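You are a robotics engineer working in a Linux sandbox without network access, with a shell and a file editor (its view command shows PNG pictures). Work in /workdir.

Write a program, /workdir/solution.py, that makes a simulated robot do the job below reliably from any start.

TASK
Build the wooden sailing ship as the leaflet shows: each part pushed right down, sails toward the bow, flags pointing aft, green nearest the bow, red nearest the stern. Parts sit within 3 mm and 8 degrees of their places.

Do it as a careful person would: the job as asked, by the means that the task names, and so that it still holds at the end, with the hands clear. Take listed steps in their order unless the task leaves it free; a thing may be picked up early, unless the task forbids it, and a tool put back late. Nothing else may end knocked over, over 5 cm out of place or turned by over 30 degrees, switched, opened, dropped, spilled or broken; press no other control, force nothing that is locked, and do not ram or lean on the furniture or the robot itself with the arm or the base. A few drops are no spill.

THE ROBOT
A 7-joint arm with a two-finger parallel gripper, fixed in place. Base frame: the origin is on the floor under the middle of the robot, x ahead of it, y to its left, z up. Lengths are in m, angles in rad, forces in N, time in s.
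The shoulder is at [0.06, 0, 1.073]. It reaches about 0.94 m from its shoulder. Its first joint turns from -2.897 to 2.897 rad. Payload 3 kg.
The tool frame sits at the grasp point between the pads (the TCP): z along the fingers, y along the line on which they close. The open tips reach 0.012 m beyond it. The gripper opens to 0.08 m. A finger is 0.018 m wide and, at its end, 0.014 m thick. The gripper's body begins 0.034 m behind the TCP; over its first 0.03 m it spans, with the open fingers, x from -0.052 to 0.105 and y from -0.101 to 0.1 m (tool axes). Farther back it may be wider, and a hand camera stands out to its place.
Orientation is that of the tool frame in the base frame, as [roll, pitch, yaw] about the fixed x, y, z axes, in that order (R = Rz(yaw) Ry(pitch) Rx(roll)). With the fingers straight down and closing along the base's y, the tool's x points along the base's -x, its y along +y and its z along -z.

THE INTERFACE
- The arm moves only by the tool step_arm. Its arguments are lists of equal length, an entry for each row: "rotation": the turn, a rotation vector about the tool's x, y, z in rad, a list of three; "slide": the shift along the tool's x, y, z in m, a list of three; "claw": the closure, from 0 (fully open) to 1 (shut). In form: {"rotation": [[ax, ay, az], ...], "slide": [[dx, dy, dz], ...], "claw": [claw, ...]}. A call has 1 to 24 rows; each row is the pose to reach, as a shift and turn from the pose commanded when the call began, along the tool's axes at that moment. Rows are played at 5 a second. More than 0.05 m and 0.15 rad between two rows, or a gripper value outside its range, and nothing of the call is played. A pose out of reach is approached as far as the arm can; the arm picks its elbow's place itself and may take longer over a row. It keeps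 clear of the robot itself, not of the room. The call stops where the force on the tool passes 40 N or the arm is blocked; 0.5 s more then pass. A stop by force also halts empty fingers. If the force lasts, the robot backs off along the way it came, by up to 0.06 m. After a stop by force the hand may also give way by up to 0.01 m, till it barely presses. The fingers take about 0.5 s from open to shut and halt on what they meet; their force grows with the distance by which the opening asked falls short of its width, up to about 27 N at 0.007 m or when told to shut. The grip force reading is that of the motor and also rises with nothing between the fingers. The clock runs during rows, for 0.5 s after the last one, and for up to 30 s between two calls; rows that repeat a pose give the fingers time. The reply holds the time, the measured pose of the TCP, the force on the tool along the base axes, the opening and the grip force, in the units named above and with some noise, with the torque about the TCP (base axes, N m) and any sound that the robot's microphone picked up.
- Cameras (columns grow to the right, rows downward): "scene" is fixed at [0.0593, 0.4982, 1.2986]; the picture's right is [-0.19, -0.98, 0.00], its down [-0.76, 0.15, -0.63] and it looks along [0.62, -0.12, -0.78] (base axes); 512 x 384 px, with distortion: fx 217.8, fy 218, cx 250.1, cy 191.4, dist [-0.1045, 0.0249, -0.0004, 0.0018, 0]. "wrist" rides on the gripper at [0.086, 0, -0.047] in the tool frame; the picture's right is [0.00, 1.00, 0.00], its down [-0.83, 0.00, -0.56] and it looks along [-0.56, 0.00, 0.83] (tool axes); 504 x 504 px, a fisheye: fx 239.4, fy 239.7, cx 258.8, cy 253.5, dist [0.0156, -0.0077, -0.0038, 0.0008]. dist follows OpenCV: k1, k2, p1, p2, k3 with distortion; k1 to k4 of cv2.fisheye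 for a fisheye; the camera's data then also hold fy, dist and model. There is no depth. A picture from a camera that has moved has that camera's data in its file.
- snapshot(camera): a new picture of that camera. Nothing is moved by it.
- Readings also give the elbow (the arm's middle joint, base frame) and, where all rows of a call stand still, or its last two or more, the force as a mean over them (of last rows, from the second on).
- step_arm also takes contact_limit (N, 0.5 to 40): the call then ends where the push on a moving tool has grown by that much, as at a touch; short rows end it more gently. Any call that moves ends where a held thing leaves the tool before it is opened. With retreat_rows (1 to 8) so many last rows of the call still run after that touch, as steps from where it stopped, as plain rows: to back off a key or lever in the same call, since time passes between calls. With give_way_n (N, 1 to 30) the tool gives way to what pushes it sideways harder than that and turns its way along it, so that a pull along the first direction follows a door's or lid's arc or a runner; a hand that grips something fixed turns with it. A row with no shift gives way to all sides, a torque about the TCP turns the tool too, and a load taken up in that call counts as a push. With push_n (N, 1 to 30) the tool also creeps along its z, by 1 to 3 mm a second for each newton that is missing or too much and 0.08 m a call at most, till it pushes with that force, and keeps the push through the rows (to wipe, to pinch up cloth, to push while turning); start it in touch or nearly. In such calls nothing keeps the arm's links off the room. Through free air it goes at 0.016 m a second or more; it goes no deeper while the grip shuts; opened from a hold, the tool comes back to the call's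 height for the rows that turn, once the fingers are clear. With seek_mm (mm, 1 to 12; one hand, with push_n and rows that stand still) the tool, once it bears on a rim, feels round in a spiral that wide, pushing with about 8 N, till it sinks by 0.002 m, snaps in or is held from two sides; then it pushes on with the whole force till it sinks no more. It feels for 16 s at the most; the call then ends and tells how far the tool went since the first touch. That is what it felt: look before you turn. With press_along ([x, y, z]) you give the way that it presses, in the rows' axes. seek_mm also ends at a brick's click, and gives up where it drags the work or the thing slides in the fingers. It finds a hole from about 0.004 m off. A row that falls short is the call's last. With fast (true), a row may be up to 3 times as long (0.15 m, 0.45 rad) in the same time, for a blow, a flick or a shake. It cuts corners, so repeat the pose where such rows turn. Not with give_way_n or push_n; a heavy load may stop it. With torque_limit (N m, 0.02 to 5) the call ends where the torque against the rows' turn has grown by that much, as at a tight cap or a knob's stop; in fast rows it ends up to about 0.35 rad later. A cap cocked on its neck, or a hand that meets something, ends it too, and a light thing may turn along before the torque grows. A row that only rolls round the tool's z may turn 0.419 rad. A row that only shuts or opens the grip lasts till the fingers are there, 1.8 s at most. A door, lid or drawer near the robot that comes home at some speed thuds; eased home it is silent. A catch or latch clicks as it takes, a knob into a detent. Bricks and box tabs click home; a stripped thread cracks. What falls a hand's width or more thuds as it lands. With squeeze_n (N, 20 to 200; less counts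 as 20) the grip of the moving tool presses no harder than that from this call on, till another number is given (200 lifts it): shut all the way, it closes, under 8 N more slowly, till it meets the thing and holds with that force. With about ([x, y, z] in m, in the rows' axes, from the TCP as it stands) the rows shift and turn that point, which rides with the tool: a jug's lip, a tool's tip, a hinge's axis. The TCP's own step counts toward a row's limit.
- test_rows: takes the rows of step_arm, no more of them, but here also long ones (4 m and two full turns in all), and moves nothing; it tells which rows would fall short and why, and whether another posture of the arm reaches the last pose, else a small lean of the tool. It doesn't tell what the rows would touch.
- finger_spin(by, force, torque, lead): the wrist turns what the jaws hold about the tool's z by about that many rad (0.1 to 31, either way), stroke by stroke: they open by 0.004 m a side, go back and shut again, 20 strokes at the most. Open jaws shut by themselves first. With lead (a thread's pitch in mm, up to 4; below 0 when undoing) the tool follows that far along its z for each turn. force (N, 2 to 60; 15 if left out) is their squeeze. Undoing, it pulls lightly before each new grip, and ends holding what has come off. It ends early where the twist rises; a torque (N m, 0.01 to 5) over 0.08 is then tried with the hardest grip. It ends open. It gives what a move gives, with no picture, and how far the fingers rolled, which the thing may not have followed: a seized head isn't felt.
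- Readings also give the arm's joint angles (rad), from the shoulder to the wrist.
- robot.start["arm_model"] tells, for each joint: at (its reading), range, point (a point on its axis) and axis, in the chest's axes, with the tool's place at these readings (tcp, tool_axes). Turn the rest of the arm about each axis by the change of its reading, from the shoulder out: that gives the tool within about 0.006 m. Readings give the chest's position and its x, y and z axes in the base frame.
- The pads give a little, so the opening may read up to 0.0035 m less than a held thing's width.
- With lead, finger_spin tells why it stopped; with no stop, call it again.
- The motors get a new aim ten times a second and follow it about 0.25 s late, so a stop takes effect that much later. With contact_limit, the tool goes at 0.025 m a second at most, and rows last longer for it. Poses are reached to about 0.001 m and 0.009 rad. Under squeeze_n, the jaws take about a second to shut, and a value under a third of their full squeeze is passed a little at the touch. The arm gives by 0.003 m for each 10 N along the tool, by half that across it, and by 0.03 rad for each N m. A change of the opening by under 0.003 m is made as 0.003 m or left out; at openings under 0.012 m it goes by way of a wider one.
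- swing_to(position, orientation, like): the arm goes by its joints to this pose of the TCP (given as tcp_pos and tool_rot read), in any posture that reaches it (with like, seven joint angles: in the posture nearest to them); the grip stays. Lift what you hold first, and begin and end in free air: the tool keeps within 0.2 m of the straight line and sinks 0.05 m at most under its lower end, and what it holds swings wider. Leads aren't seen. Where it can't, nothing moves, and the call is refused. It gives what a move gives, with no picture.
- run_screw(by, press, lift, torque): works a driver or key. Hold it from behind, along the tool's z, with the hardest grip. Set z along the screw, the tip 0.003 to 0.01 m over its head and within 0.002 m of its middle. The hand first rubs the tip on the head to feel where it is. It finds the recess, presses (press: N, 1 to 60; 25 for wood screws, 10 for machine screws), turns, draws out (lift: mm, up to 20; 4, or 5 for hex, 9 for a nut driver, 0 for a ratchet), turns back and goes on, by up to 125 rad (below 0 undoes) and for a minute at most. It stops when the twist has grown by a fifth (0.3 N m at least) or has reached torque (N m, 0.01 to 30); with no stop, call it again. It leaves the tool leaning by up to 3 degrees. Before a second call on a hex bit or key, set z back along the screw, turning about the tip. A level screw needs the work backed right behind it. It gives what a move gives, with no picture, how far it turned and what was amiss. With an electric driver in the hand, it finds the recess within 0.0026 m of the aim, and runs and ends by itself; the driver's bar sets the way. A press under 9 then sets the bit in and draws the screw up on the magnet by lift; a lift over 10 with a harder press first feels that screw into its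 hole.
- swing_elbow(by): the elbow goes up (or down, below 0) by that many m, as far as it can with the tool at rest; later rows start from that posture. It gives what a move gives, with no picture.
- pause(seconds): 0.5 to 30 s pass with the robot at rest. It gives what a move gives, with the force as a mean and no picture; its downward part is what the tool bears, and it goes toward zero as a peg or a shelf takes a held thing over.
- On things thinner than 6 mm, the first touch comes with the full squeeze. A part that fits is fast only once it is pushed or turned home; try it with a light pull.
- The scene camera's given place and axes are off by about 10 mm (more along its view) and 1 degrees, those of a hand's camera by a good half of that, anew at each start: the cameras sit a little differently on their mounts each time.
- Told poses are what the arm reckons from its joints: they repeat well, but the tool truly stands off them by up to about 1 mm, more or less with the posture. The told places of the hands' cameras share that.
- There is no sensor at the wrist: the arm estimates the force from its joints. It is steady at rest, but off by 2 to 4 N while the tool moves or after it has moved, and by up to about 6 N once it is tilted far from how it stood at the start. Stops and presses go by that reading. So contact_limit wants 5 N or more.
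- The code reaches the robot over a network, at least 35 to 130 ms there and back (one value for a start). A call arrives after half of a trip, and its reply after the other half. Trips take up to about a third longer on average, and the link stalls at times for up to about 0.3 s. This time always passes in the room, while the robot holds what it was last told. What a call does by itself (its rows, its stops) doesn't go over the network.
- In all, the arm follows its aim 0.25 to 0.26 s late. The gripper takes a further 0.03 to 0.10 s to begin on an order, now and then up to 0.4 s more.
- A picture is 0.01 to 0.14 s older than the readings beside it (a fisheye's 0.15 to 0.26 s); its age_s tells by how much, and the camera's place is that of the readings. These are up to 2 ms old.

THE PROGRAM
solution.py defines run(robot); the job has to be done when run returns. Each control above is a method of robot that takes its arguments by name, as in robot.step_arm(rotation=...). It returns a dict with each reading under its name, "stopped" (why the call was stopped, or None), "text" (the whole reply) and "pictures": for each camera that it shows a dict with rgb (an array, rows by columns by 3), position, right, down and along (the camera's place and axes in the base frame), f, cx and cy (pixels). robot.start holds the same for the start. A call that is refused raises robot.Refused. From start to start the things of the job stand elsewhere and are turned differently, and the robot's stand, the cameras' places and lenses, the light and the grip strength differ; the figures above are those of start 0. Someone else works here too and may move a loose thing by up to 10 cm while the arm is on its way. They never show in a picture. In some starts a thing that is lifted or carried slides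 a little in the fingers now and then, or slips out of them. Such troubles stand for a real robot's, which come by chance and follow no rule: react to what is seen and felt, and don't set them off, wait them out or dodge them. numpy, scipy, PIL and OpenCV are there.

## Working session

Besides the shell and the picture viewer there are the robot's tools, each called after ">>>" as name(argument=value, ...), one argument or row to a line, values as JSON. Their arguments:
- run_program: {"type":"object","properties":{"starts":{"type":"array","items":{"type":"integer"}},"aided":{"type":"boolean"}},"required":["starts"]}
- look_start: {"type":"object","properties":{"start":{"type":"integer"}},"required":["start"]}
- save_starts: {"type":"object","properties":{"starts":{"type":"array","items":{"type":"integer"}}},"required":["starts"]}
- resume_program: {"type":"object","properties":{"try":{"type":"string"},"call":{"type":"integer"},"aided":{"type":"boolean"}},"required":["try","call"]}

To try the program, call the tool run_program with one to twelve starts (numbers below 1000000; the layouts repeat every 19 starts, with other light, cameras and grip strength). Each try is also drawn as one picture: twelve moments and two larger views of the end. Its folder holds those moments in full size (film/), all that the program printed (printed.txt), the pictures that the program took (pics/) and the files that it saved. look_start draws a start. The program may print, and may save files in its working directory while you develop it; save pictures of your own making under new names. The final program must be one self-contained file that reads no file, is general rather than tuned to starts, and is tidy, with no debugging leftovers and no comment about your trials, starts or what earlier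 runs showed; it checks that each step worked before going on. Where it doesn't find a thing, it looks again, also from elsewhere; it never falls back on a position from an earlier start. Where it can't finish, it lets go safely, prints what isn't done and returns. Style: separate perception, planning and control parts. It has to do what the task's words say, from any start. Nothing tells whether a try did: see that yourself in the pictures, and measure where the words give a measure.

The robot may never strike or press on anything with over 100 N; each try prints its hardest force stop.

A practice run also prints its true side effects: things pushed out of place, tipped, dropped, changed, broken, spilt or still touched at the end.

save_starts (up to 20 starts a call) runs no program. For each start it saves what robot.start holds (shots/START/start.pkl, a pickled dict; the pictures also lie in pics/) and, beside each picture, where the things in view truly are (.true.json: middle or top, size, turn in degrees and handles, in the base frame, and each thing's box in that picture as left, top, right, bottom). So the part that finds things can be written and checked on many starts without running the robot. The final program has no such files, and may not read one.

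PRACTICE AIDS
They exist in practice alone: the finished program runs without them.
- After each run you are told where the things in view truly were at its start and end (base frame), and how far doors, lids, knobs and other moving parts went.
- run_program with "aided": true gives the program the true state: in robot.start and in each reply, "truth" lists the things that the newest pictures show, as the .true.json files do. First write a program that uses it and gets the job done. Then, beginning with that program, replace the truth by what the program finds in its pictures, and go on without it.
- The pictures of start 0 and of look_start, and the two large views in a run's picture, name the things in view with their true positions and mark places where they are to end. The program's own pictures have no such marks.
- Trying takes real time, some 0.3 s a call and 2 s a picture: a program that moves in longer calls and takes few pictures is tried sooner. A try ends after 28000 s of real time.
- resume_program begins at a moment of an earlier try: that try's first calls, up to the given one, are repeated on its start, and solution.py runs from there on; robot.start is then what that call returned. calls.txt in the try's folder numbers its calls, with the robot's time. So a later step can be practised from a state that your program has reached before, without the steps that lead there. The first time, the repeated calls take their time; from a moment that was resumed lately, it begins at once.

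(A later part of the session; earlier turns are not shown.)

```bash
cd /workdir; for s in 115 116 126 129 131; do echo == $s; grep -E "MOVE|laid|found|TROUBLE|tipped|miss|SLID|TOUCH" runs/024_start$s/log.txt | grep -iE "sail|TROUBLE|miss|SLID|TOUCH" | cut -c1-170 | head -42; done
```

```text
== 115
 524 c410 p133 MOVE large sail@-11,646 -> large sail at the bow direct 1.3 w18 tilt 0
 576 c453 p145 MOVE large sail@31,610 -> large sail in the middle direct 1.3 w18 tilt 0
 618 c489 p156 MOVE large sail a-165 r8@-7,709 -> large sail at the stern  18.1 w12 tilt 32
 662 c517 p165   laid large sail a-90 r24@174,409 0.08 [-0.6 1.1 -4.4|3.0 1.4 0.0] T(13 -20 5) y-97 t180/90
 680 c530 p171 found ['large sail a-179 r-1@186,389'] lacking []
 680 c530 p171 MOVE large sail a-179 r-1@186,389 -> large sail at the stern  17.4 w9 tilt 45
 728 c558 p180   laid large sail a-90 r24@140,472 0.09 [-0.6 1.9 -1.0|-5.2 -2.4 -0.0] T(1 -2 5) y-96 t180/90
 746 c571 p186 found ['large sail a-179 r-1@140,470'] lacking []
 746 c571 p186 MOVE large sail a-179 r-1@140,470 -> large sail at the stern  17.7 w8 tilt 55
 796 c599 p195   laid large sail a-90 r24@129,512 0.08 [-1.2 2.6 2.7|-1.4 -0.7 -0.0] T(-0 -0 5) y-98 t180/90
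 814 c612 p201 found ['large sail a-179 r1@129,513'] lacking []
 814 c612 p201 MOVE large sail a-179 r1@129,513 -> large sail at the stern  18.5 w8 tilt 53
 866 c641 p210   laid large sail a-71 r-2@152,511 0.49 [7.5 8.5 8.5|-9.7 17.1 25.7] T(-6 -2 -1) y169 t180/71
 880 c653 p216 found ['large sail a-179 r-1@145,507'] lacking []
 880 c653 p216 MOVE large sail a-179 r-1@145,507 -> large sail at the stern  20.2 w8 tilt 56
 936 c681 p225   laid large sail a-61 r0@156,511 0.48 [8.3 12.2 9.5|-11.9 26.9 22.8] T(-5 -3 -1) y179 t180/61
 950 c693 p231 found ['large sail a-179 r-1@150,506'] lacking []
 950 c693 p231 MOVE large sail a-179 r-1@150,506 -> large sail at the stern  24.2 w11 tilt 45
1024 c723 p240   laid large sail a-124 r9@118,527 0.13 [-6.8 -1.5 -10.3|21.0 -28.7 9.1] T(9 -5 5) y-44 t180/124
1042 c736 p246 found ['large sail a-179 r-1@126,523'] lacking []
1042 c736 p246 MOVE large sail a-179 r-1@126,523 -> large sail at the stern  21.7 w8 tilt 55
1092 c764 p255   laid large sail a-90 r24@127,520 0.10 [-0.6 1.1 -2.9|-3.8 -1.8 -0.0] T(5 -9 5) y-89 t180/90
1110 c777 p261 found ['large sail a-179 r1@131,512'] lacking []
1110 c777 p261 MOVE large sail a-179 r1@131,512 -> large sail at the stern  22.5 w8 tilt 53
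1157 c805 p270   laid large sail a-75 r0@129,533 0.43 [17.6 8.7 -0.1|-8.3 13.0 23.2] T(1 -9 -11) y-178 t180/76
1174 c818 p276 found ['large sail a-179 r1@129,525'] lacking []
1174 c818 p276 MOVE large sail a-179 r1@129,525 -> large sail at the stern  23.5 w8 tilt 53
1222 c846 p285   laid large sail a-107 r20@122,532 0.18 [-5.1 -2.0 -17.7|-18.4 -25.0 6.6] T(4 -14 7) y-36 t180/106
1241 c859 p291 found ['large sail a-179 r1@126,519'] lacking []
1241 c859 p291 MOVE large sail a-179 r1@126,519 -> large sail at the stern  24.4 w15 tilt 45
1276 c877 p299 found ['large sail a-179 r-1@153,454'] lacking []
1276 c877 p299 MOVE large sail a-179 r-1@153,454 -> large sail at the stern  24.7 w8 tilt 55
1327 c906 p308   laid large sail a-98 r8@146,499 0.27 [-1.0 9.1 -8.0|-13.0 -12.4 17.1] T(9 5 0) y-36 t180/98
1341 c918 p314 found ['large sail a-179 r-1@155,502'] lacking []
1341 c918 p314 MOVE large sail a-179 r-1@155,502 -> large sail at the stern  29.5 w8 tilt 1
1391 c944 p323   laid large sail a-179 r-23@141,535 0.38 [-7.7 -1.1 2.6|21.7 1.1 2.4] T(4 1 4) y-4 t180/156
1404 c956 p329 found ['large sail a-179 r1@145,537'] lacking []
1404 c956 p329 MOVE large sail a-179 r1@145,537 -> large sail at the stern  26.5 w8 tilt 53
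1452 c983 p338   laid large sail a-109 r29@126,522 0.12 [-0.2 4.7 -8.3|-15.1 -26.8 -2.3] T(19 -32 -8) y-50 t111/107
1470 c996 p344 found ['large sail a108 r0@145,491'] lacking []
1470 c996 p344 MOVE large sail a108 r0@145,491 -> large sail at the stern direct 22.4 w18 tilt 55
1655 c1140 p388 MOVE small sail@452,207 -> small sail at the bow direct 1.2 w18 tilt 0
== 116
 567 c430 p143 MOVE large sail@69,695 -> large sail at the bow direct 1.3 w18 tilt 0
 612 c466 p154 MOVE large sail@100,650 -> large sail in the middle direct 1.3 w18 tilt 0
 656 c502 p165 MOVE large sail@132,605 -> large sail at the stern direct 1.3 w18 tilt 0
 829 c652 p210 MOVE small sail@515,147 -> small sail at the bow direct 1.2 w18 tilt 0
 874 c688 p221 MOVE small sail a179 r0@663,154 -> small sail in the middle  13.1 w8 tilt 36
 922 c717 p230   laid small sail a-114 r-19@693,317 0.22 [-12.4 -3.6 16.4|-24.8 -13.7 -8.1] T?
 936 c729 p236 found ['small sail a-179 r0@698,333'] lacking []
 936 c729 p236 MOVE small sail a-179 r0@358,194 -> small sail in the middle  14.8 w7 tilt 36
 988 c756 p245   laid small sail a-105 r33@570,264 0.13 [-11.5 1.3 9.6|-4.8 -18.3 -0.7] T(-18 17 7) y-71 t180/103
1004 c768 p251 found ['small sail a-179 r0@554,279'] lacking []
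1004 c768 p251 MOVE small sail a-179 r0@554,279 -> small sail in the middle  17.1 w7 tilt 36
1056 c788 p259 found ['small sail a-179 r0@613,283'] lacking []
1056 c788 p259 MOVE small sail a-179 r0@613,283 -> small sail in the middle  15.3 w8 tilt 36
1129 c821 p268   laid small sail a-108 r-26@192,471 0.24 [-6.8 -3.0 -4.6|4.8 -21.4 -6.8] T(14 17 2) y38 t180/106
1144 c833 p274 found ['small sail a-179 r0@205,486'] lacking []
1144 c833 p274 MOVE small sail a-179 r0@205,486 -> small sail in the middle  17.2 w8 tilt 36
1206 c864 p283   laid small sail a-94 r10@583,264 0.12 [-14.4 3.4 1.7|4.8 -2.4 22.4] T(3 -5 10) y-98 t180/94
1221 c876 p289 found ['small sail a-179 r0@588,256'] lacking []
1221 c876 p289 MOVE small sail a-179 r0@588,256 -> small sail in the middle  19.1 w7 tilt 36
1284 c905 p298   laid small sail a-105 r-28@189,478 0.22 [-3.9 -2.6 0.1|0.7 -15.9 -4.1] T(16 19 0) y44 t180/103
1299 c918 p304 found ['small sail a-179 r0@204,495'] lacking []
1299 c918 p304 MOVE small sail a-179 r0@204,495 -> small sail in the middle  19.0 w8 tilt 36
1360 c949 p313   laid small sail a-69 r0@579,253 0.41 [3.8 5.2 4.8|-14.9 17.6 31.2] T(5 3 -3) y178 t180/69
1375 c961 p319 found ['small sail a-179 r0@586,254'] lacking []
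1375 c961 p319 MOVE small sail a-179 r0@586,254 -> small sail in the middle  20.5 w7 tilt 36
1436 c993 p332 found ['red flag@409,303'] lacking ['small sail']
1436 c993 p332 found [] lacking ['small sail']
1473 c1007 p335   laid small sail a-89 r-32@570,225 0.13 [0.4 -0.6 -1.3|-3.1 2.0 -0.0] T(-35 6 -0) y91 t180/90
1490 c1020 p341 found ['small sail a-179 r0@537,229'] lacking []
1490 c1020 p341 MOVE small sail a-179 r0@698,333 -> small sail in the middle  22.4 w7 tilt 36
1550 c1050 p350   laid small sail a-90 r-32@198,462 0.14 [-1.2 -1.1 3.6|-2.5 1.6 -0.0] T?
1565 c1062 p356 found ['small sail a-179 r0@202,495'] lacking []
1565 c1062 p356 MOVE small sail a-179 r0@202,495 -> small sail in the middle  22.6 w7 tilt 36
1620 c1089 p365   laid small sail a-89 r-32@196,462 0.10 [-0.9 -1.5 2.9|-5.0 3.2 -0.0] T?
1634 c1101 p371 found ['small sail a-179 r0@193,509'] lacking []
1634 c1101 p371 MOVE small sail a-179 r0@193,509 -> small sail in the middle  24.3 w7 tilt 36
1692 c1128 p380   laid small sail a-77 r-33@197,460 0.14 [-1.3 -1.9 1.5|15.6 2.2 2.6] T?
1707 c1140 p386 found ['small sail a-179 r0@199,488'] lacking []
1707 c1140 p386 MOVE small sail a-179 r0@199,488 -> small sail in the middle  24.4 w7 tilt 36
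1765 c1168 p395   laid small sail a-77 r-33@203,470 0.16 [-1.3 -1.9 11.6|24.9 -4.1 3.7] T?
1779 c1180 p401 found ['small sail a-179 r0@200,501'] lacking []
1779 c1180 p401 MOVE small sail a-179 r0@200,501 -> small sail in the middle  26.1 w7 tilt 36
== 126
 190 c133 p52 MOVE large sail@199,598 -> None  6.9 w18 tilt 9
 235 c162 p61   laid large sail a-50 r0@291,530 0.54 [5.1 1.0 -5.4|-0.2 -0.1 -0.1] T?
 578 c427 p139 MOVE large sail@154,630 -> large sail at the bow direct 1.3 w18 tilt 0
 622 c463 p150 MOVE large sail a-50 r0@291,530 -> large sail in the middle direct 2.4 w18 tilt 24
 668 c499 p161 MOVE large sail a-179 r-1@110,761 -> large sail at the stern  20.4 w8 tilt 2
 720 c526 p170   laid large sail a-179 r-1@319,508 0.68 [-6.2 -1.8 0.5|-0.1 0.3 5.8] T(-2 3 1) y1 t180/178
 720 c526 p170 MOVE large sail a-179 r-1@319,508 -> large sail at the stern  16.8 w8 tilt 52
 763 c553 p179   laid large sail a-89 r-24@301,499 0.02 [1.1 2.4 -1.9|1.3 -0.6 0.0] T(-8 26 5) y86 t180/90
 778 c565 p185 found ['large sail a-179 r-1@292,522'] lacking []
 778 c565 p185 MOVE large sail a-179 r-1@292,522 -> large sail at the stern  20.1 w13 tilt 30
 830 c592 p194   laid large sail a-113 r-28@294,501 0.14 [-5.9 0.8 -3.1|7.6 -27.3 2.4] T(3 25 6) y32 t180/111
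 844 c604 p200 found ['large sail a-179 r-1@296,523'] lacking []
 844 c604 p200 MOVE large sail a-179 r-1@296,523 -> large sail at the stern  21.5 w11 tilt 30
 906 c637 p212   laid large sail a-115 r-9@299,519 0.14 [-14.1 -2.6 15.7|-6.0 -24.4 -14.0] T(21 23 11) y5 t180/115
 920 c649 p218 found ['large sail a-179 r-1@318,540'] lacking []
 920 c649 p218 MOVE large sail a-179 r-1@318,540 -> large sail at the stern  23.6 w7 tilt 2
 978 c676 p227   laid large sail a-179 r0@315,524 0.67 [-4.0 -1.0 0.7|-2.0 0.8 -0.0] T(0 -1 1) y0 t180/179
 978 c676 p227 MOVE large sail a-179 r0@315,524 -> large sail at the stern  21.9 w15 tilt 46
1027 c705 p236   laid large sail a-116 r9@330,514 0.18 [-19.2 3.8 19.9|-1.6 -27.6 15.8] T(7 15 15) y-6 t180/116
1042 c717 p242 found ['large sail a179 r-1@337,526'] lacking []
1042 c717 p242 MOVE large sail a179 r-1@337,526 -> large sail at the stern  23.3 w16 tilt 30
1078 c733 p250 found ['large sail a179 r-1@287,498'] lacking []
1078 c733 p250 MOVE large sail a179 r-1@287,498 -> large sail at the stern  24.5 w10 tilt 30
1127 c760 p259   laid large sail a-90 r-24@306,490 0.02 [0.5 1.8 -0.8|-1.1 0.5 0.0] T?
1141 c772 p265 found ['large sail a179 r-1@314,541'] lacking []
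1141 c772 p265 MOVE large sail a179 r-1@314,541 -> large sail at the stern  26.1 w7 tilt 34
1210 c806 p277   laid large sail a-113 r-7@288,509 0.18 [-13.7 3.0 3.1|-5.6 -22.7 -15.8] T(5 15 14) y22 t180/113
1224 c818 p283 found ['large sail a-179 r-1@292,521'] lacking []
1224 c818 p283 MOVE large sail a-179 r-1@292,521 -> large sail at the stern  26.1 w14 tilt 30
1265 c835 p290   SLID 0.42 0.71 [-4.5 0.0 -5.0|-0.0 4.3 -0.0] T(-2 1 -1) y5 t110/106
1281 c847 p293   laid large sail a-112 r2@284,530 0.12 [-18.1 -17.3 15.8|-13.3 -20.5 -24.4] T(32 15 9) y-7 t180/113
1295 c859 p299 found ['large sail a-179 r-1@315,543'] lacking []
1295 c859 p299 MOVE large sail a-179 r-1@315,543 -> large sail at the stern  26.4 w8 tilt 43
1346 c887 p308   laid large sail a-89 r-24@298,503 0.05 [0.4 1.2 0.9|-4.3 2.0 -0.0] T(-3 21 5) y91 t180/90
1360 c899 p314 found ['large sail a-179 r-1@294,522'] lacking []
1360 c899 p314 MOVE large sail a-179 r-1@294,522 -> large sail at the stern  27.9 w15 tilt 30
1418 c927 p323   laid large sail a-122 r-14@292,487 0.12 [-0.2 -4.7 -5.7|-9.8 -29.7 -7.3] T(-15 22 -3) y42 t180/121
1433 c939 p329 found ['large sail a-179 r1@277,507'] lacking []
1433 c939 p329 MOVE large sail a-179 r1@277,507 -> large sail at the stern  26.6 w8 tilt 56
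1481 c967 p338   laid large sail a-89 r-24@300,502 0.06 [-0.5 -0.8 -0.1|3.3 -1.5 -0.0] T(-5 7 5) y92 t180/90
1495 c979 p344 found ['large sail a-179 r-1@294,506'] lacking []
1495 c979 p344 MOVE large sail a-179 r-1@294,506 -> large sail at the stern  29.6 w13 tilt 30
== 129
 735 c494 p164 MOVE large sail@41,532 -> large sail at the bow direct 1.3 w18 tilt 0
 793 c544 p177 MOVE large sail@90,507 -> large sail in the middle direct 1.3 w18 tilt 0
 836 c580 p188 MOVE large sail a-179 r1@134,690 -> large sail at the stern  18.9 w7 tilt 38
 886 c609 p197   laid large sail a-111 r-22@125,644 0.14 [-1.7 2.0 -7.5|7.7 -25.0 -3.8] T(-15 -26 3) y42 t180/110
 902 c622 p203 found ['large sail a-179 r1@112,620'] lacking []
 902 c622 p203 MOVE large sail a-179 r1@112,620 -> large sail at the stern  17.4 w8 tilt 46
 954 c650 p212   laid large sail a-112 r-26@122,643 0.17 [-1.7 -6.6 -9.1|13.8 -29.2 -0.4] T(-7 -21 -1) y36 t180/110
 970 c663 p218 found ['large sail a-179 r1@117,624'] lacking []
 970 c663 p218 MOVE large sail a-179 r1@117,624 -> large sail at the stern  18.6 w8 tilt 46
1007 c680 p224 TROUBLE the part slipped out of the fingers
1019 c692 p230 found ['large sail a-179 r1@73,661'] lacking []
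1019 c692 p230 MOVE large sail a-179 r1@73,661 -> large sail at the stern  18.6 w14 tilt 45
1054 c710 p237   SLID 0.36 0.58 [6.1 -0.3 5.8|0.1 -0.2 0.0] T(11 -10 1) y6 t99/95
1070 c721 p240   laid large sail a-42 r-13@121,614 0.29 [10.3 -22.2 8.9|25.9 38.4 -0.1] T(0 5 -4) y149 t180/45
1086 c734 p246 found ['large sail a-179 r1@123,620'] lacking []
1086 c734 p246 MOVE large sail a-179 r1@123,620 -> large sail at the stern  21.5 w8 tilt 46
1140 c763 p255   laid large sail a-90 r-24@119,644 0.07 [-0.6 -0.4 -3.4|3.6 -1.7 0.1] T(1 -2 5) y98 t180/90
1156 c776 p261 found ['large sail a-179 r1@122,643'] lacking []
1156 c776 p261 MOVE large sail a-179 r1@122,643 -> large sail at the stern  22.1 w8 tilt 47
1208 c804 p270   laid large sail a-112 r-15@125,641 0.10 [6.5 -0.1 -9.3|-12.7 -18.8 -6.5] T(-5 -13 -6) y55 t180/112
1224 c817 p276 found ['large sail a-179 r1@122,629'] lacking []
1224 c817 p276 MOVE large sail a-179 r1@122,629 -> large sail at the stern  22.7 w8 tilt 47
1274 c844 p285   laid large sail a-74 r0@101,611 0.53 [-18.8 -8.4 30.3|13.3 13.0 -23.1] T(19 23 22) y-179 t180/75
1274 c844 p285 MOVE large sail a-74 r0@101,611 -> large sail at the stern  5.3 w0 tilt 0
1298 c862 p293 found ['large sail a-179 r1@121,635'] lacking []
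1298 c862 p293 MOVE large sail a-179 r1@121,635 -> large sail at the stern  23.8 w14 tilt 45
1346 c890 p302   laid large sail a-88 r-1@167,561 0.33 [22.4 -0.5 -5.3|7.3 -0.3 -22.7] T(-10 25 -15) y127 t180/89
1359 c902 p308 found ['large sail a-179 r-1@157,585'] lacking []
1359 c902 p308 MOVE large sail a-179 r-1@157,585 -> large sail at the stern  24.3 w8 tilt 44
1408 c931 p317   laid large sail a-89 r-24@120,640 0.07 [0.1 -0.2 -0.8|2.6 -1.1 -0.0] T(-9 -8 5) y92 t180/90
1423 c944 p323 found ['large sail a-179 r1@112,633'] lacking []
1423 c944 p323 MOVE large sail a-179 r1@112,633 -> large sail at the stern  26.9 w8 tilt 46
1473 c971 p332   laid large sail a-136 r-39@104,635 0.13 [-11.3 0.8 7.7|11.2 -49.7 11.8] T(13 -5 9) y30 t180/124
1488 c984 p338 found ['large sail a-179 r1@119,631'] lacking []
1488 c984 p338 MOVE large sail a-179 r1@119,631 -> large sail at the stern  26.6 w8 tilt 46
1537 c1011 p347   laid large sail a-107 r-25@123,641 0.13 [2.4 -7.3 -6.3|3.7 -18.9 0.5] T(-6 -10 -4) y58 t180/105
1554 c1025 p353 found ['large sail a-179 r1@118,632'] lacking []
1554 c1025 p353 MOVE large sail a-179 r1@118,632 -> large sail at the stern  27.7 w8 tilt 46
1600 c1053 p362   laid large sail a-54 r2@194,588 0.36 [10.6 0.2 32.6|-7.9 37.8 -31.0] T(-18 4 3) y-170 t180/55
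1613 c1065 p368 found ['large sail a-179 r-1@175,591'] lacking []
1613 c1065 p368 MOVE large sail a-179 r-1@175,591 -> large sail at the stern  28.2 w8 tilt 44
1659 c1093 p377   laid large sail a-65 r-10@173,601 0.16 [-22.5 -14.3 20.9|26.3 16.6 -7.8] T(14 14 25) y146 t180/66
== 131
 232 c155 p62 MOVE large sail@186,608 -> None  6.2 w18 tilt 9
 276 c182 p71   laid large sail a-50 r0@777,284 0.01 [-3.4 3.5 4.1|-2.1 -0.0 -1.8] T(31 -14 1) y12 t51/51
 291 c194 p77 found ['large sail a-50 r0@805,271'] lacking []
 679 c463 p157 MOVE large sail@234,580 -> large sail at the bow direct 1.3 w18 tilt 0
 729 c500 p168 MOVE large sail a-50 r0@805,271 -> large sail in the middle direct 3.5 w18 tilt 15
 780 c537 p179 MOVE large sail a-50 r0@165,707 -> large sail at the stern  15.2 w18 tilt 21
 841 c566 p188   laid large sail a-50 r0@221,731 0.65 [1.8 0.5 -1.0|0.1 0.0 0.1] T(4 1 -0) y-0 t51/51
 841 c566 p188 MOVE large sail a-50 r0@221,731 -> large sail at the stern direct 5.0 w18 tilt 24
1036 c716 p233 MOVE small sail@604,141 -> small sail at the bow direct 1.2 w18 tilt 0
1085 c752 p244 MOVE small sail a-43 r0@543,311 -> small sail in the middle direct 3.2 w18 tilt 7
1131 c787 p255 MOVE small sail a-179 r0@514,159 -> small sail at the stern  14.6 w8 tilt 45
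1179 c816 p264   laid small sail a-132 r0@408,350 0.13 [5.9 2.6 -2.0|-29.7 -35.1 -23.7] T(-6 36 -9) y1 t180/132
1194 c828 p270 found ['small sail a-179 r0@400,384'] lacking []
1194 c828 p270 MOVE small sail a-179 r0@400,384 -> small sail at the stern  17.6 w18 tilt 0
1269 c856 p279   laid small sail a-179 r0@456,320 0.70 [0.5 -0.0 0.3|0.0 0.1 0.0] T(2 1 1) y-0 t180/180
1269 c856 p279 MOVE small sail a-179 r0@456,320 -> small sail at the stern  15.1 w8 tilt 36
1320 c883 p288   laid small sail a-89 r-32@685,222 0.08 [0.6 0.7 -0.0|-0.2 0.2 -0.0] T(-8 -1 0) y97 t180/90
1336 c896 p294 found ['small sail a-179 r0@678,222'] lacking []
1336 c896 p294 MOVE small sail a-179 r0@678,222 -> small sail at the stern  18.3 w12 tilt 30
1384 c923 p303   laid small sail a-77 r33@639,277 0.03 [-2.1 3.4 8.4|-2.9 10.7 -1.3] T?
1399 c935 p309 found ['small sail a-179 r0@606,299'] lacking []
1399 c935 p309 MOVE small sail a-179 r0@606,299 -> small sail at the stern  19.3 w7 tilt 36
1440 c953 p316   SLID 0.34 0.62 [-3.1 -0.3 -4.1|-0.0 2.7 -0.0] T(3 1 -4) y9 t102/99
1459 c965 p319   laid small sail a-89 r-32@625,252 0.09 [-0.9 -1.0 4.1|0.6 -0.3 -0.0] T(-38 4 4) y94 t169/90
1476 c978 p325 found ['small sail a-171 r-7@587,256'] lacking []
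1476 c978 p325 MOVE small sail a-171 r-7@587,256 -> small sail at the stern  19.2 w16 tilt 30
1490 c982 p327 MOVE small sail a-172 r-7@587,256 -> small sail at the stern  19.4 w8 tilt 29
1522 c1000 p334   SLID 0.27 0.52 [3.7 -0.0 -5.0|0.0 -2.9 -0.0] T(-1 -1 -5) y2 t103/102
1546 c1013 p337   laid small sail a-133 r-37@395,355 0.18 [-11.3 12.5 -6.0|0.8 -43.1 4.8] T(0 21 12) y31 t180/123
1565 c1026 p343 found ['small sail a-179 r0@392,374'] lacking []
1565 c1026 p343 MOVE small sail a-179 r0@392,374 -> small sail at the stern  20.8 w8 tilt 54
1622 c1054 p352   laid small sail a-119 r33@414,350 0.18 [-5.8 2.7 1.7|0.7 -28.9 -0.8] T(17 12 0) y-29 t180/114
1637 c1066 p358 found ['small sail a-179 r0@429,360'] lacking []
1637 c1066 p358 MOVE small sail a-179 r0@429,360 -> small sail at the stern  20.7 w8 tilt 36
1699 c1097 p371 found ['yellow flag@323,411'] lacking ['small sail']
1737 c1113 p378 found ['yellow flag@324,411'] lacking ['small sail']
1777 c1129 p385 found ['yellow flag@324,411'] lacking ['small sail']
1803 c1140 p387   laid small sail a-89 r-32@430,345 0.14 [-1.1 -1.4 -4.6|14.0 -8.8 -0.0] T(-31 8 0) y61 t180/90
1821 c1153 p393 found ['small sail a-179 r0@399,351'] lacking []
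1821 c1153 p393 MOVE small sail a-179 r0@399,351 -> small sail at the stern  24.7 w18 tilt 0
1897 c1187 p405   laid small sail a179 r0@413,362 0.69 [-0.7 0.2 0.0|0.0 -0.0 -0.2] T(3 1 0) y-0 t180/180
1897 c1187 p405 MOVE small sail a179 r0@413,362 -> small sail at the stern  22.7 w8 tilt 36
```

```bash
cd /workdir && grep -n -i -B1 -A22 "def sail" src/b2_parts.py | head -80; sed -n 1,102p src/b3_kinds.py; grep -n -A16 "^PALM\|^FINGER" src/b2_parts.py
```

```text
70-
71:def sail_shape(yard, head, foot, drop):
72-    def cloth(down, across):
73-        belly = (1 - across ** 2) * (20 * down - 16.8 * down ** 2)
74-        return 12.1 + 11.5 * down - 5.9 * down ** 2 + belly, across * (head + down * (foot - head)), 6 - down * (6 + drop)
75-
76-    solids = [box((-16.9, 7.9), 17.8, (0, 12), TEAK), hole(0, 8.8, 12), hole(0, 8.8, 0),
77-              rod((11, -yard, 7), (11, yard, 7), 2.95, TEAK)]
78-    for (top, low), (left, right) in itertools.product(((0, 0.45), (0.45, 0.98)), ((-0.98, -0.4), (-0.4, 0.4), (0.4, 0.98))):
79-        patch = np.array([cloth(top, left), cloth(top, right), cloth(low, right), cloth(low, left)])
80-        solids.append(Solid([patch - 0.4 * EX, patch + 0.4 * EX], CLOTH, outlined=False))
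81-    side = (0.08, 0.3, 0.55, 0.8)
82-    hem = [cloth(d, -1) for d in side] + [cloth(1, a) for a in np.linspace(-1, 1, 7)] + [cloth(d, 1) for d in side[::-1]]
83-    return Shape(solids, 2 * MM, [hem], [(14.5, -foot, -drop), (14.5, foot, -drop)])
84-
85-
86-def flag_shape(colour):
87-    pennant = Solid([[(-1, y, 19), (-1, y, 35.6), (-27.2, y, 27.5)] for y in (-0.4, 0.4)], colour)
88-    return Shape([box(14.7, 14.7, (0, 15.7), colour), rod((0, 0, 15.7), (0, 0, 35.8), 1.6, GREY, sides=8), pennant], MM)
89-
90-
91:def sail_rack_shape(seat):
92-    posts = [box((x - 6.8, x + 6.8), 13.6, (11, seat), PINE) for x in (-55, 0, 55)]
93-    pins = [peg(x, 0, (7.2, 7.2, 5.2), (seat, seat + 8, seat + 10), PINE) for x in (-55, 0, 55)]
94-    return Shape([box((-80, 88), 59.5, (0, 11), PINE), *posts, *pins], 3 * MM)
95-
96-
97-def mast_rack_shape():
98-    return Shape([box(149.8, 49.7, (0, 21.5), PINE)], 3 * MM)
99-
100-
101-def leaflet_shape():
102-    """The leaflet with its stand; its origin is the middle of its foot, and it leans back along y."""
103-    return Shape([Solid([rectangle(-225, 225, -4, 180, 0), rectangle(-225, 225, 156, 180, 298)], GREY)], 10 * MM)
104-
105-
106-def finger_shape():
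107-    """The finger on the tool's +y side; the face of its pad is at y = 0."""
108-    return Shape([box(17.8, (0, 13.6), (-8, 11), DARK),
109-                  Solid([rectangle(-9, 9, 7, 14, -6.5), rectangle(-10.5, 10.5, 15, 25.5, -23)], GREY),
110-                  box(21, (10, 25.5), (-36, -23), GREY)])
111-
112-
113-def palm_shape():


class Kind:
    """A kind of thing, of which the kit has count.

    alike: turns about its z, in degrees, after which it looks much the same.
    pinches: boxes whose faces the pads can hold, each with the axes along which they may close.
    ends: further such boxes, which do only to shift the part.
    flaps: such boxes at its foot, by which it can be turned over when it lies upside down.
    centre: its centre of mass in mm, where that is not the middle of its surface.
    slots: for what stays on the bench, the kinds that it holds and their places in mm.
    """

    def __init__(self, name, shape, count, alike=(), pinches=(), ends=(), flaps=(), centre=None, slots=None):
        self.name, self.shape, self.count, self.alike = name, shape, count, alike
        self.pinches, self.ends, self.flaps, self.slots = pinches, ends, flaps, slots
        self.centre = shape.skin_points.mean(0) if centre is None else np.multiply(centre, MM)
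        self.rests = self.resting_poses() if slots is None else [(np.eye(4), 1.0)]

    def resting_poses(self):
        """The poses in which it stays on a level top at z = 0, each with the tilt that would topple it."""
        rests = []
        for *outward, offset in ConvexHull(self.shape.outmost).equations:
            if all(T[2, :3] @ outward > -0.998 for T, _ in rests):
                T = pose(aligning(outward, -EZ), -offset * EZ)
                corners, (x, y, height) = apply(T, self.shape.outmost), apply(T, self.centre)
                support = ConvexHull(corners[corners[:, 2] < 0.7 * MM, :2], qhull_options="QJ")
                margin = -(support.equations @ (x, y, 1)).max()
                if margin > 0:
                    rests.append((shifted(T, (-x, -y, 0)), np.arctan2(margin, height)))
        return rests


def sail_kind(name, yard, head, foot, drop, centre):
    """It is held by its hub, or at need by the ends of its yard or the foot of its cloth."""
    ends = [((8, 14), sorted((side * head, side * yard)), (4, 10), "xz") for side in (-1, 1)]
    corners = [((14, 22), sorted((side * foot, side * (foot - 22))), (-drop, 16 - drop), "x") for side in (-1, 1)]
    return Kind(name, sail_shape(yard, head, foot, drop), 3, (), [((-16.9, 7.9), 17.8, (0, 12), "y")], ends,
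                [*corners, ((17, 24), 30, (-drop, 14 - drop), "x")], centre)


QUARTERS, ROUND = (90, 180, 270), (-30, 30)
CABIN = Kind("cabin", cabin_shape(), 1, QUARTERS, [(59.6, 57.5, (19, 30), "xy"), (56, 53.6, (0, 30), "z")])
BOAT = Kind("lifeboat", boat_shape(), 1, (), [(18, 22.6, (8, 17), "y")], [(58.6, 9, (8, 17), "x")])
HELM = Kind("helm", helm_shape(), 1, (90,), [(15.7, 15.7, (0, 13.9), "xy")], [(7, 24, (19, 31), "y"), (3, 18, (20, 35), "x")])
CANNON = Kind("cannon", cannon_shape(), 2, (180,), [(16.2, 21.5, (0, 11.6), "xy")], [(8, (-20, 10.7), (11, 21), "y"), (8, (-12, 10), (12, 19), "x")])
SHORT_MAST = Kind("short mast", mast_shape(112), 2, ROUND, [(8, 8, (86, 110), "xy")])
LONG_MAST = Kind("long mast", mast_shape(132), 1, ROUND, [(8, 8, (106, 130), "xy")])
LARGE_SAIL = sail_kind("large sail", 63.8, 55, 61.8, 38.2, (4.8, 0, 2.5))
TOPMAST = Kind("topmast", topmast_shape(), 3, ROUND, [(8, 8, (62, 85), "xy")])
SMALL_SAIL = sail_kind("small sail", 47.8, 40.3, 45.4, 29.3, (2.9, 0, 4.2))
FLAGS = [Kind(f"{name} flag", flag_shape(colour), 1, QUARTERS, [(14.7, 14.7, (0, 15.7), "xy")], [((-9, 2), 3.4, (21, 35), "y")])
         for name, colour in (("green", GREEN), ("yellow", YELLOW), ("red", RED))]
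PARTS = [CABIN, BOAT, HELM, CANNON, SHORT_MAST, LONG_MAST, LARGE_SAIL, TOPMAST, SMALL_SAIL, *FLAGS]
SAILS = [LARGE_SAIL, SMALL_SAIL]
HULL = Kind("hull", hull_shape(), 1, slots=[])
LEAFLET = Kind("leaflet", leaflet_shape(), 1, slots=[])
RACKS = [Kind("mast rack", mast_rack_shape(), 1, slots=[(k, (x, 0, 7)) for k in (SHORT_MAST, LONG_MAST) for x in (-50, 0, 50)]),
         *(Kind(f"rack of the {k.name}s", sail_rack_shape(seat), 1, (180,), slots=[(k, (x, 0, seat)) for x in (-55, 0, 55)])
           for k, seat in ((LARGE_SAIL, 58.9), (SMALL_SAIL, 48.9)))]
SIBLINGS = {a: b for pair in ((SHORT_MAST, LONG_MAST), SAILS, RACKS[1:]) for a, b in itertools.permutations(pair)}


class Thing(Body):
    """A thing of the kit, where it is believed to be."""

    def __init__(self, kind, at):
        super().__init__(kind.shape, at)
        self.kind, self.merit = kind, 0.0


class Seat:
    """A part's place on the hull or on the part in another seat (mm), and the turns (degrees) in which it may sit there.

    depth is the way that it slides from the first touch until it is right down.
    """

    def __init__(self, kind, where, place, turns, depth, base=None):
        self.kind, self.name, self.depth, self.base = kind, f"{kind.name} {where}".strip(), depth * MM, base
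        self.place = np.multiply(place, MM) + (base.place if base else 0)
        self.poses = [pose(turn(EZ * angle * DEG), self.place) for angle in turns]


def leaflet_steps():
    """The seats in the order of the leaflet's steps; within a step the order is free."""
    any_turn, stations = (0, *QUARTERS), ("at the bow", "in the middle", "at the stern")
    cabin = Seat(CABIN, "", (-154, 0, DECK), (0,), 8)
    masts = [Seat(kind, where, (x, 0, DECK - 15), any_turn, 15)
             for kind, where, x in zip((SHORT_MAST, LONG_MAST, SHORT_MAST), stations, MAST_X)]
    collars = [mast.kind.shape.size[2] / MM - 26 for mast in masts]
    topmasts = [Seat(TOPMAST, where, (0, 0, z + 12), any_turn, 14, mast) for where, z, mast in zip(stations, collars, masts)]
    return [[cabin],
            [Seat(BOAT, "", (-48, 0, DECK), (0, 180), 8), Seat(HELM, "", (12, 0, 30), (0, 180), 8, cabin)],
            [Seat(CANNON, "to starboard", (52, -24, DECK), (0,), 8), Seat(CANNON, "to port", (52, 24, DECK), (180,), 8)],
            masts,
            [Seat(LARGE_SAIL, where, (0, 0, z), (0,), 26, mast) for where, z, mast in zip(stations, collars, masts)],
            topmasts,
            [Seat(SMALL_SAIL, where, (0, 0, 62), (0,), 25, topmast) for where, topmast in zip(stations, topmasts)],
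            [Seat(flag, "", (0, 0, 74), (0,), 13, topmast) for flag, topmast in zip(FLAGS, topmasts)]]


STEPS = leaflet_steps()
122:FINGER = finger_shape()
123:PALM = palm_shape()
124:PALM_FRONT = Shape(PALM.solids[:1], 20 * MM)
125-
126-
127-def fingers_at(tool, opening):
128-    return [Body(FINGER, tool @ pose(turn(EZ * side)) @ pose(None, EY * opening / 2)) for side in (0, np.pi)]
129-
130-
```

```bash
cd /workdir && cat tmp/q1.py; OMP_NUM_THREADS=1 python tmp/q1.py 2>&1 | head -60; cat dev/rl.py; ls dev
```

```text
import sys; sys.path.insert(0,'/workdir/dev')
from t_plan import *
def ang(up): return np.degrees(np.arctan2(-up[0],up[2])),np.degrees(np.arcsin(up[1]))
for kind in PARTS:
    print(kind.name,len(grasps_of(kind)),' '.join('a%.0f/r%.0f:'%ang(T[2,:3])+'%.0f'%(m/DEG) for T,m in kind.rests[:14]),len(kind.rests))
for kind in SAILS:
    print(kind.name,'centre',kind.centre*1e3)
    g=grasps_of(kind); taking,rests,laying=regrasp_tables(kind)
    head=[i for i,(T,m) in enumerate(kind.rests) if T[2,2]<-.99][0]
    for target,(T,m) in enumerate(kind.rests):
        rows=[]
        if target==head: continue
        for k in np.where(np.isfinite(taking[head]))[0]:
            c=np.where(rests[k]==target,laying[k],np.inf); l=c.argmin()
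            up=LEANING[l,2,:3]@g.poses[k,:3,:3].T
            if np.isfinite(c[l]): rows.append((taking[head,k]+c[l],taking[head,k],c[l],'w%.0f'%(g.widths[k]*1e3),'tilt %.0f camera %s'%(np.arccos(g.poses[k,2,2])/DEG,'up' if g.poses[k,2,0]<0 else 'down'),'release a%.0f r%.0f'%ang(up),'lean',LEANS[l].round(),(g.poses[k,:3,3]*1e3).round(1)))
        rows.sort(key=lambda r:r[0])
        print(' to a%.0f r%.0f'%ang(T[2,:3]))
        for r in rows[:12:3]: print('  %.1f %.1f %.1f'%r[:3],*r[3:])
cabin 3100 a-0/r86:27 a-86/r0:26 a86/r0:26 a0/r-86:27 a-0/r0:59 a-168/r0:26 6
lifeboat 1000 a0/r73:40 a-0/r0:33 a0/r-73:40 a180/r-0:57 4
helm 1982 a0/r80:23 a0/r-80:23 a-90/r58:9 a-106/r0:20 a-90/r-58:9 a90/r58:9 a106/r0:20 a90/r-58:9 a-0/r0:28 a180/r-0:2 10
cannon 1852 a0/r56:12 a-122/r0:18 a49/r57:1 a-142/r-87:16 a122/r0:18 a-126/r-1:21 a-49/r57:1 a126/r-1:21 a-0/r0:40 a-90/r0:14 a90/r0:14 11
short mast 998 a-90/r75:15 a-90/r-75:15 a90/r75:15 a90/r-75:15 a-90/r15:15 a-90/r45:15 a-90/r-15:15 a-90/r-45:15 a90/r15:15 a90/r45:15 a90/r-15:15 a90/r-45:15 a-0/r0:3 a180/r-0:3 14
long mast 976 a90/r75:15 a-90/r75:15 a-90/r-75:15 a90/r-75:15 a90/r15:15 a90/r45:15 a-90/r15:15 a-90/r45:15 a-90/r-15:15 a-90/r-45:15 a90/r-15:15 a90/r-45:15 a180/r-0:2 a-0/r0:2 14
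large sail 1552 a-90/r24:2 a-90/r-24:2 a-180/r2:21 a180/r-2:21 a-51/r0:33 a-90/r0:7 a152/r0:10 a109/r0:22 8
topmast 996 a-98/r33:9 a98/r-33:9 a124/r-77:11 a102/r-56:9 a-124/r-77:11 a-102/r-56:9 a156/r-81:1 a-156/r-81:1 a-102/r56:9 a-124/r77:11 a98/r33:9 a99/r0:4 a-98/r11:11 a98/r11:11 24
small sail 1812 a-90/r-33:8 a-77/r-34:1 a-90/r33:8 a-77/r34:1 a75/r-76:1 a75/r76:1 a-43/r0:35 a-90/r0:12 a180/r-0:33 a112/r0:6 10
green flag 1984 a180/r-74:4 a180/r74:4 a-162/r0:3 a106/r0:7 a-0/r0:19 a0/r-90:12 a90/r0:9 a-54/r0:24 a-0/r90:12 9
yellow flag 1984 a180/r-74:4 a180/r74:4 a-162/r0:3 a106/r0:7 a-0/r0:19 a0/r-90:12 a90/r0:9 a-54/r0:24 a-0/r90:12 9
red flag 1984 a180/r-74:4 a180/r74:4 a-162/r0:3 a106/r0:7 a-0/r0:19 a0/r-90:12 a90/r0:9 a-54/r0:24 a-0/r90:12 9
large sail centre [4.8 0.  2.5]
 to a-90 r24
  7.2 2.3 5.0 w8 tilt 54 camera up release a-98 r39 lean [ 52. -19.   0.] [ 18.   51.8 -30.9]
  7.2 2.3 5.0 w8 tilt 54 camera up release a-98 r39 lean [ 52. -19.   0.] [ 18.   56.  -31.5]
  7.2 2.3 5.0 w8 tilt 54 camera up release a-98 r39 lean [ 52. -19.   0.] [ 18.   56.2 -29.2]
  7.3 2.4 5.0 w8 tilt 54 camera up release a-98 r39 lean [ 52. -19.   0.] [ 18.   60.1 -34.5]
 to a-90 r-24
  7.7 2.0 5.7 w8 tilt 45 camera up release a-99 r-44 lean [-48. -28.   0.] [ 18.  -52.6 -32. ]
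  7.8 2.0 5.7 w8 tilt 45 camera up release a-99 r-44 lean [-48. -28.   0.] [ 18. -48. -33.]
  7.8 2.0 5.7 w8 tilt 45 camera down release a-99 r-44 lean [48. 27.  0.] [ 18.  -57.5 -34.1]
  7.8 2.1 5.7 w8 tilt 45 camera up release a-99 r-44 lean [-48. -28.   0.] [ 18.  -58.4 -35. ]
 to a180 r-2
  1.1 0.7 0.3 w7 tilt 0 camera down release a-180 r-0 lean [0. 0. 0.] [ 20.5  -0.  -32.5]
  1.1 0.7 0.3 w8 tilt 0 camera up release a-180 r-0 lean [0. 0. 0.] [ 18.  -48.8 -32.7]
  1.1 0.7 0.3 w8 tilt 0 camera down release a-180 r-0 lean [0. 0. 0.] [ 18.   52.8 -32.7]
  1.1 0.7 0.3 w8 tilt 0 camera up release a-180 r-0 lean [0. 0. 0.] [ 18.   48.8 -32.7]
 to a-51 r0
 to a-90 r0
 to a152 r0
  22.3 1.0 21.3 w18 tilt 18 camera up release a147 r0 lean [ -0. -15.  -0.] [-9.9  0.  -4.1]
  22.4 1.1 21.3 w18 tilt 18 camera down release a147 r0 lean [ 0. 15.  0.] [-5.7  0.  -4.1]
  22.7 1.2 21.5 w18 tilt 9 camera up release a146 r0 lean [ -0. -25.  -0.] [-8.   0.  -3.6]
  22.7 1.2 21.5 w18 tilt 9 camera down release a146 r0 lean [ 0. 25.  0.] [-6.3  0.  -5.1]
 to a109 r0
  23.0 1.0 22.0 w18 tilt 18 camera down release a107 r0 lean [ 0. 55.  0.] [-9.9  0.  -4.1]
  23.4 2.6 20.9 w18 tilt 45 camera up release a105 r0 lean [ -0. -30.  -0.] [-1.   0.  -4.6]
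  25.0 1.2 23.8 w18 tilt 9 camera down release a116 r0 lean [ 0. 55.  0.] [-8.   0.  -3.6]
  25.4 1.0 24.4 w18 tilt 18 camera up release a127 r0 lean [ -0. -35.  -0.] [-9.9  0.  -4.1]
small sail centre [2.9 0.  4.2]
 to a-90 r-33
  5.0 1.9 3.1 w8 tilt 45 camera up release a-99 r-44 lean [-48. -28.   0.] [ 18.  -36.2 -23.1]
  5.0 1.9 3.1 w8 tilt 45 camera up release a-99 r-44 lean [-48. -28.   0.] [ 18.  -39.  -20.2]
  5.0 1.5 3.6 w8 tilt 36 camera down release a-104 r-50 lean [42. 35.  0.] [ 18.  -35.1 -22.3]
  5.0 1.5 3.6 w8 tilt 36 camera up release a-104 r-50 lean [-42. -35.   0.] [ 18.  -35.9 -23.3]
 to a-77 r-34
  9.4 1.9 7.5 w8 tilt 45 camera up release a-64 r-72 lean [-19. -52.   0.] [ 18.  -36.2 -23.1]
  9.4 1.9 7.5 w8 tilt 45 camera up release a-64 r-72 lean [-19. -52.   0.] [ 18.  -31.6 -24.1]
  9.4 1.9 7.5 w8 tilt 45 camera up release a-64 r-72 lean [-19. -52.   0.] [ 18.  -41.1 -25.2]
  9.5 2.0 7.5 w8 tilt 45 camera up release a-64 r-72 lean [-19. -52.   0.] [ 18.  -42.7 -18.3]
 to a-90 r33
  4.9 1.9 3.1 w8 tilt 45 camera up release a-99 r44 lean [ 48. -28.   0.] [ 18.   36.2 -23.1]
  5.0 1.9 3.1 w8 tilt 45 camera up release a-99 r44 lean [ 48. -28.   0.] [ 18.   39.  -20.2]
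  5.0 1.9 3.1 w8 tilt 45 camera up release a-99 r44 lean [ 48. -28.   0.] [ 18.   31.6 -24.1]
  5.1 2.0 3.1 w8 tilt 45 camera up release a-99 r44 lean [ 48. -28.   0.] [ 18.   42.9 -27. ]
 to a-77 r34
  8.3 2.4 5.9 w8 tilt 54 camera up release a-72 r56 lean [ 35. -42.   0.] [ 18.   35.4 -22. ]
  8.3 2.4 5.9 w8 tilt 54 camera up release a-72 r56 lean [ 35. -42.   0.] [ 18.   39.6 -22.6]
  8.3 2.4 5.9 w8 tilt 54 camera up release a-72 r56 lean [ 35. -42.   0.] [ 18.   39.8 -20.3]
from common import *
import os
def rdir(run,start=None): return glob.glob(f'/workdir/runs/{run:03d}_start{"*" if start is None else start}')[0]
class Run:
    def __init__(s,run,start=None):
        s.dir=rdir(run,start); s.d=pickle.load(open(s.dir+'/state.pkl','rb'))
        s.files=sorted(glob.glob(f'{s.dir}/pics/*_wrist.png'),key=lambda f:int(f.split('/')[-1].split('_')[0]))
        s.files=s.files[len(s.files)-max(len(s.files)-1,0):]
        s.states=s.d['states']; View.mount_error=s.states[0]['mount_error']
    def v(s,p):
        "p as in the log (1-based: the picture just taken)"
        m=s.d['pics'][p-1]; v=View(vw.load(s.files[p-1]),m['tool'],m['opening']); v.truth=m['truth']; v.meta=m; return v
    def state(s,call): return [x for x in s.states if x['call']<=call][-1]
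    def scene(s,call):
        st=s.state(call); sc=Scene(); kinds={k.name:k for k in RACKS+PARTS+[LEAFLET]}
        sc.bench,sc.hull,sc.failures=st['bench'],Thing(HULL,st['hull']),st['failures']
        sc.add([Thing(kinds[n],p) for n,p in st['things']]); sc.clutter=st['clutter']
        sc.seated.update({seat:Thing(seat.kind,st['seated'][seat.name]) for seats in STEPS for seat in seats if seat.name in st['seated']})
        return sc
SEATS={s.name:s for seats in STEPS for s in seats}
base.py
both.sh
build.py
cal.pkl
common.py
data.py
dbg.py
e1.py
e2.py
e3.py
e4.py
e5.py
e6.py
ed.py
hist.py
lg.py
m2.py
m_hull.py
m_parts.py
m_sails.py
m_untangle.py
near.py
ps.py
rl.py
room.pkl
sets.pkl
show_found.py
t.py
t_find.py
t_kin.py
t_plan.py
view.py
why.py
```

```bash
cd /workdir && grep -h -A7 -E "MOVE.*sail a-?17[0-9].* w[78] tilt [0-5]$" runs/02[14]_*/log.txt | grep -E "MOVE|held|pinch|laid" | cut -c1-150 | head -40; python -c "import mujoco" 2>&1; echo; grep -h -E "(laid|found|MOVE).*sail a1[0-5][0-9]" runs/01[5-9]_*/log.txt runs/020_*/log.txt | cut -c1-150 | head -50
```

```text
  82 c64 p31 MOVE large sail a-179 r1@110,761 -> large sail in the middle  21.9 w8 tilt 2
 129 c77 p36   pinch 0.14 open 2.4 1 [1.6 1.4 0.8|-0.6 -2.6 -0.9]
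 133 c80 p37   held 0.72 askew [1.3 1.3 0.3|-0.4 -2.7 -1.0] T(3 -4 4) y-6 t174/176
 170 c93 p40   laid large sail a175 r-18@361,401 0.34 [-4.4 -5.6 26.1|20.4 -4.0 4.9] T(1 3 28) y-4 t180/161
  83 c65 p32 MOVE small sail a179 r0@664,155 -> small sail in the middle  18.7 w8 tilt 0
 128 c77 p37   pinch 0.30 open 3.6 3 [0.7 -0.2 -0.5|1.9 -1.9 -1.1]
 131 c80 p38   held 0.79 askew [-1.6 0.3 -0.9|2.0 -2.1 -1.0] T?
 174 c93 p41   laid small sail a-179 r0@294,460 0.74 [-5.2 1.1 -0.3|0.0 0.1 -6.9] T?
 302 c174 p71 MOVE small sail a-179 r0@508,268 -> small sail in the middle  21.1 w7 tilt 0
 329 c186 p76   pinch 0.32 open 3.4 3 [-0.8 0.1 -1.0|0.8 -0.3 1.8]
 333 c189 p77   held 0.77 askew [-0.5 0.4 -1.0|0.6 -0.2 2.0] T(-2 0 1) y1 t176/179
 353 c203 p80   laid small sail a-179 r0@549,267 0.72 [-5.3 1.1 0.3|0.0 0.1 -1.1] T(-3 -1 1) y-0 t180/180
 353 c203 p80 MOVE small sail a-179 r0@549,267 -> small sail in the middle  22.2 w7 tilt 0
 383 c216 p85   pinch 0.35 open 3.4 3 [-1.7 -0.5 -1.4|-1.1 0.4 -0.1]
 387 c219 p86   held 0.87 askew [-2.2 -0.3 -2.2|-1.3 0.0 -0.4] T(0 -2 1) y-0 t176/179
 404 c232 p89   laid small sail a-179 r0@550,263 0.72 [-4.8 -3.0 -0.5|-0.0 0.1 0.4] T(-2 -1 -0) y0 t180/180
 404 c232 p89 MOVE small sail a-179 r0@550,263 -> small sail in the middle  23.1 w7 tilt 0
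 425 c244 p94   pinch 0.32 open 3.4 3 [-1.1 -0.6 -1.3|-1.1 -0.7 0.1]
 428 c247 p95   held 0.86 askew [-1.7 -0.4 -1.8|-1.4 -0.7 0.1] T(1 -1 2) y1 t176/179
 444 c260 p98   laid small sail a-179 r0@550,261 0.78 [-5.5 -2.2 -0.3|0.0 0.2 -1.0] T(-3 0 0) y0 t180/180
 444 c260 p98 MOVE small sail a-179 r0@550,261 -> small sail in the middle  24.1 w7 tilt 0
 465 c272 p103   pinch 0.38 open 3.4 3 [1.6 0.2 -1.2|0.8 -1.4 0.3]
 468 c275 p104   held 0.84 askew [0.8 0.7 -1.3|0.8 -1.4 -0.1] T(1 -0 1) y-6 t176/178
 483 c287 p107   laid small sail a-179 r0@550,263 0.75 [-5.3 -0.9 0.4|0.0 0.1 4.6] T(-3 -1 1) y-0 t180/180
 483 c287 p107 MOVE small sail a-179 r0@550,263 -> small sail in the middle  25.1 w7 tilt 0
 504 c299 p112   pinch 0.60 open 3.9 3 [1.2 -1.6 -1.7|-1.5 -3.2 4.5]
 507 c302 p113   held 0.89 askew [0.5 -1.7 -2.6|-1.7 -3.3 4.3] T(-3 1 0) y-1 t178/176
 522 c314 p116   laid small sail a-179 r0@546,263 0.75 [-1.3 -0.1 0.4|-0.0 0.2 0.4] T(-3 -0 1) y-0 t180/180
1341 c918 p314 MOVE large sail a-179 r-1@155,502 -> large sail at the stern  29.5 w8 tilt 1
1372 c930 p319   pinch 0.15 open 2.9 1 [-1.6 1.1 -0.2|1.0 1.6 -0.1]
1375 c933 p320   held 0.72 askew [-2.5 0.7 -0.1|1.1 1.6 -0.2] T(-3 -2 1) y-5 t178/179
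1391 c944 p323   laid large sail a-179 r-23@141,535 0.38 [-7.7 -1.1 2.6|21.7 1.1 2.4] T(4 1 4) y-4 t180/156
2087 c1339 p461 MOVE small sail a-179 r0@537,229 -> small sail in the middle  31.8 w7 tilt 0
2129 c1351 p466   pinch 0.33 open 3.3 3 [-1.2 -0.1 -1.8|-0.7 0.9 -0.1]
2133 c1354 p467   held 0.80 askew [-0.7 -0.2 -1.9|-0.3 0.9 0.5] T(0 0 0) y0 t175/179
2149 c1366 p470   laid small sail a-179 r0@633,220 0.80 [-3.9 -0.1 0.0|-0.1 0.1 -0.3] T(-1 1 0) y0 t180/180
2540 c1556 p539 MOVE small sail a-179 r0@687,364 -> small sail in the middle  37.8 w8 tilt 0
2582 c1568 p544   pinch 0.15 open 3.3 3 [1.0 0.2 0.4|-3.0 -0.7 -2.4]
2586 c1571 p545   held 0.72 askew [0.6 -0.0 0.7|-2.8 -0.5 -2.3] T?
2600 c1582 p548   laid small sail a-175 r2@655,240 0.31 [-0.0 5.1 14.9|-2.5 5.0 -6.4] T?

1527 c1145 p369 found ['red flag a-18 r-89@495,527', 'large sail a107 r0@469,291'] lacking ['cabin', 'helm', 'cannon', 'short mast', 'large sail', 'to
1160 c931 p286   laid small sail a105 r0@664,269 0.25 [-0.6 0.3 1.4|0.5 0.0 0.1] T?
1312 c1049 p340   laid small sail a104 r0@664,269 0.25 [-0.5 0.2 1.1|-0.1 -0.0 -0.0] T?
1587 c1238 p420   laid small sail a105 r0@663,269 0.25 [-0.8 -0.1 2.0|0.7 0.0 0.2] T?
1756 c1342 p465   laid small sail a105 r0@664,269 0.25 [-0.5 0.5 0.9|0.0 0.0 0.0] T?
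1140 c891 p273 found ['small sail a114 r-4@693,290'] lacking ['small sail']
1140 c891 p273 MOVE small sail a114 r-4@693,290 -> small sail at the stern  7.1 w18 tilt 16
1154 c895 p275 MOVE small sail a114 r0@696,291 -> small sail at the stern  7.1 w18 tilt 15
 134 c78 p36   laid small sail a108 r-4@349,218 0.41 [-0.1 0.3 6.3|-2.0 18.6 -4.4] T(8 -20 6) y-13 t180/109
 500 c291 p114   laid small sail a105 r0@344,232 0.35 [-1.6 -0.4 6.4|-1.0 15.1 -0.2] T(8 -19 5) y-1 t180/105
 175 c106 p44 found ['large sail a116 r0@723,262'] lacking []
 175 c106 p44 MOVE large sail a116 r0@723,262 -> large sail in the middle  6.3 w18 tilt 8
 226 c133 p53   laid large sail a116 r-4@738,241 0.17 [-2.2 2.4 6.8|4.0 26.8 -3.3] T(4 11 5) y-5 t152/117
 192 c108 p46   laid small sail a104 r0@361,182 0.35 [0.3 0.2 6.6|-0.5 14.9 -0.1] T(4 -21 7) y-1 t180/105
 235 c133 p56   laid small sail a105 r0@355,184 0.08 [-1.0 -5.3 4.3|3.6 15.1 0.5] T(10 -21 5) y3 t180/105
 283 c157 p61   laid small sail a133 r-3@370,351 0.32 [-2.3 3.2 -2.9|2.1 -18.6 -3.7] T(-12 2 -1) y-6 t180/134
 265 c163 p65   laid small sail a152 r0@257,501 0.31 [-4.0 1.2 1.9|0.1 0.1 0.1] T?
 647 c393 p146   laid small sail a153 r-3@300,461 0.37 [1.0 1.5 13.5|2.4 1.5 -2.7] T(5 2 13) y-3 t180/154
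 297 c176 p71   laid large sail a148 r0@360,395 0.14 [-3.3 1.4 8.0|-0.9 -4.0 -1.5] T(3 6 8) y-1 t180/148
 361 c216 p86   laid large sail a149 r0@359,394 0.17 [-0.2 0.8 2.4|-0.6 -2.8 -0.1] T(8 -4 4) y-0 t180/149
 471 c286 p110   laid large sail a159 r5@366,391 0.30 [-2.3 -3.0 -4.8|-7.0 7.6 -2.1] T(-3 9 -5) y-3 t180/159
 529 c326 p125   laid large sail a152 r0@362,391 0.71 [-2.4 -0.6 0.5|0.2 -0.0 0.4] T(1 -2 -0) y0 t152/152
 529 c326 p125 MOVE large sail a152 r0@362,391 -> large sail in the middle  14.5 w18 tilt 17
 580 c355 p134   laid large sail a101 r0@370,381 0.06 [-0.0 -0.7 1.2|-2.0 11.1 -0.1] T(-7 12 10) y-1 t152/101
 423 c249 p97   laid large sail a152 r0@752,265 0.11 [-1.4 0.2 0.4|0.1 -0.2 0.2] T(0 9 1) y0 t180/152
```

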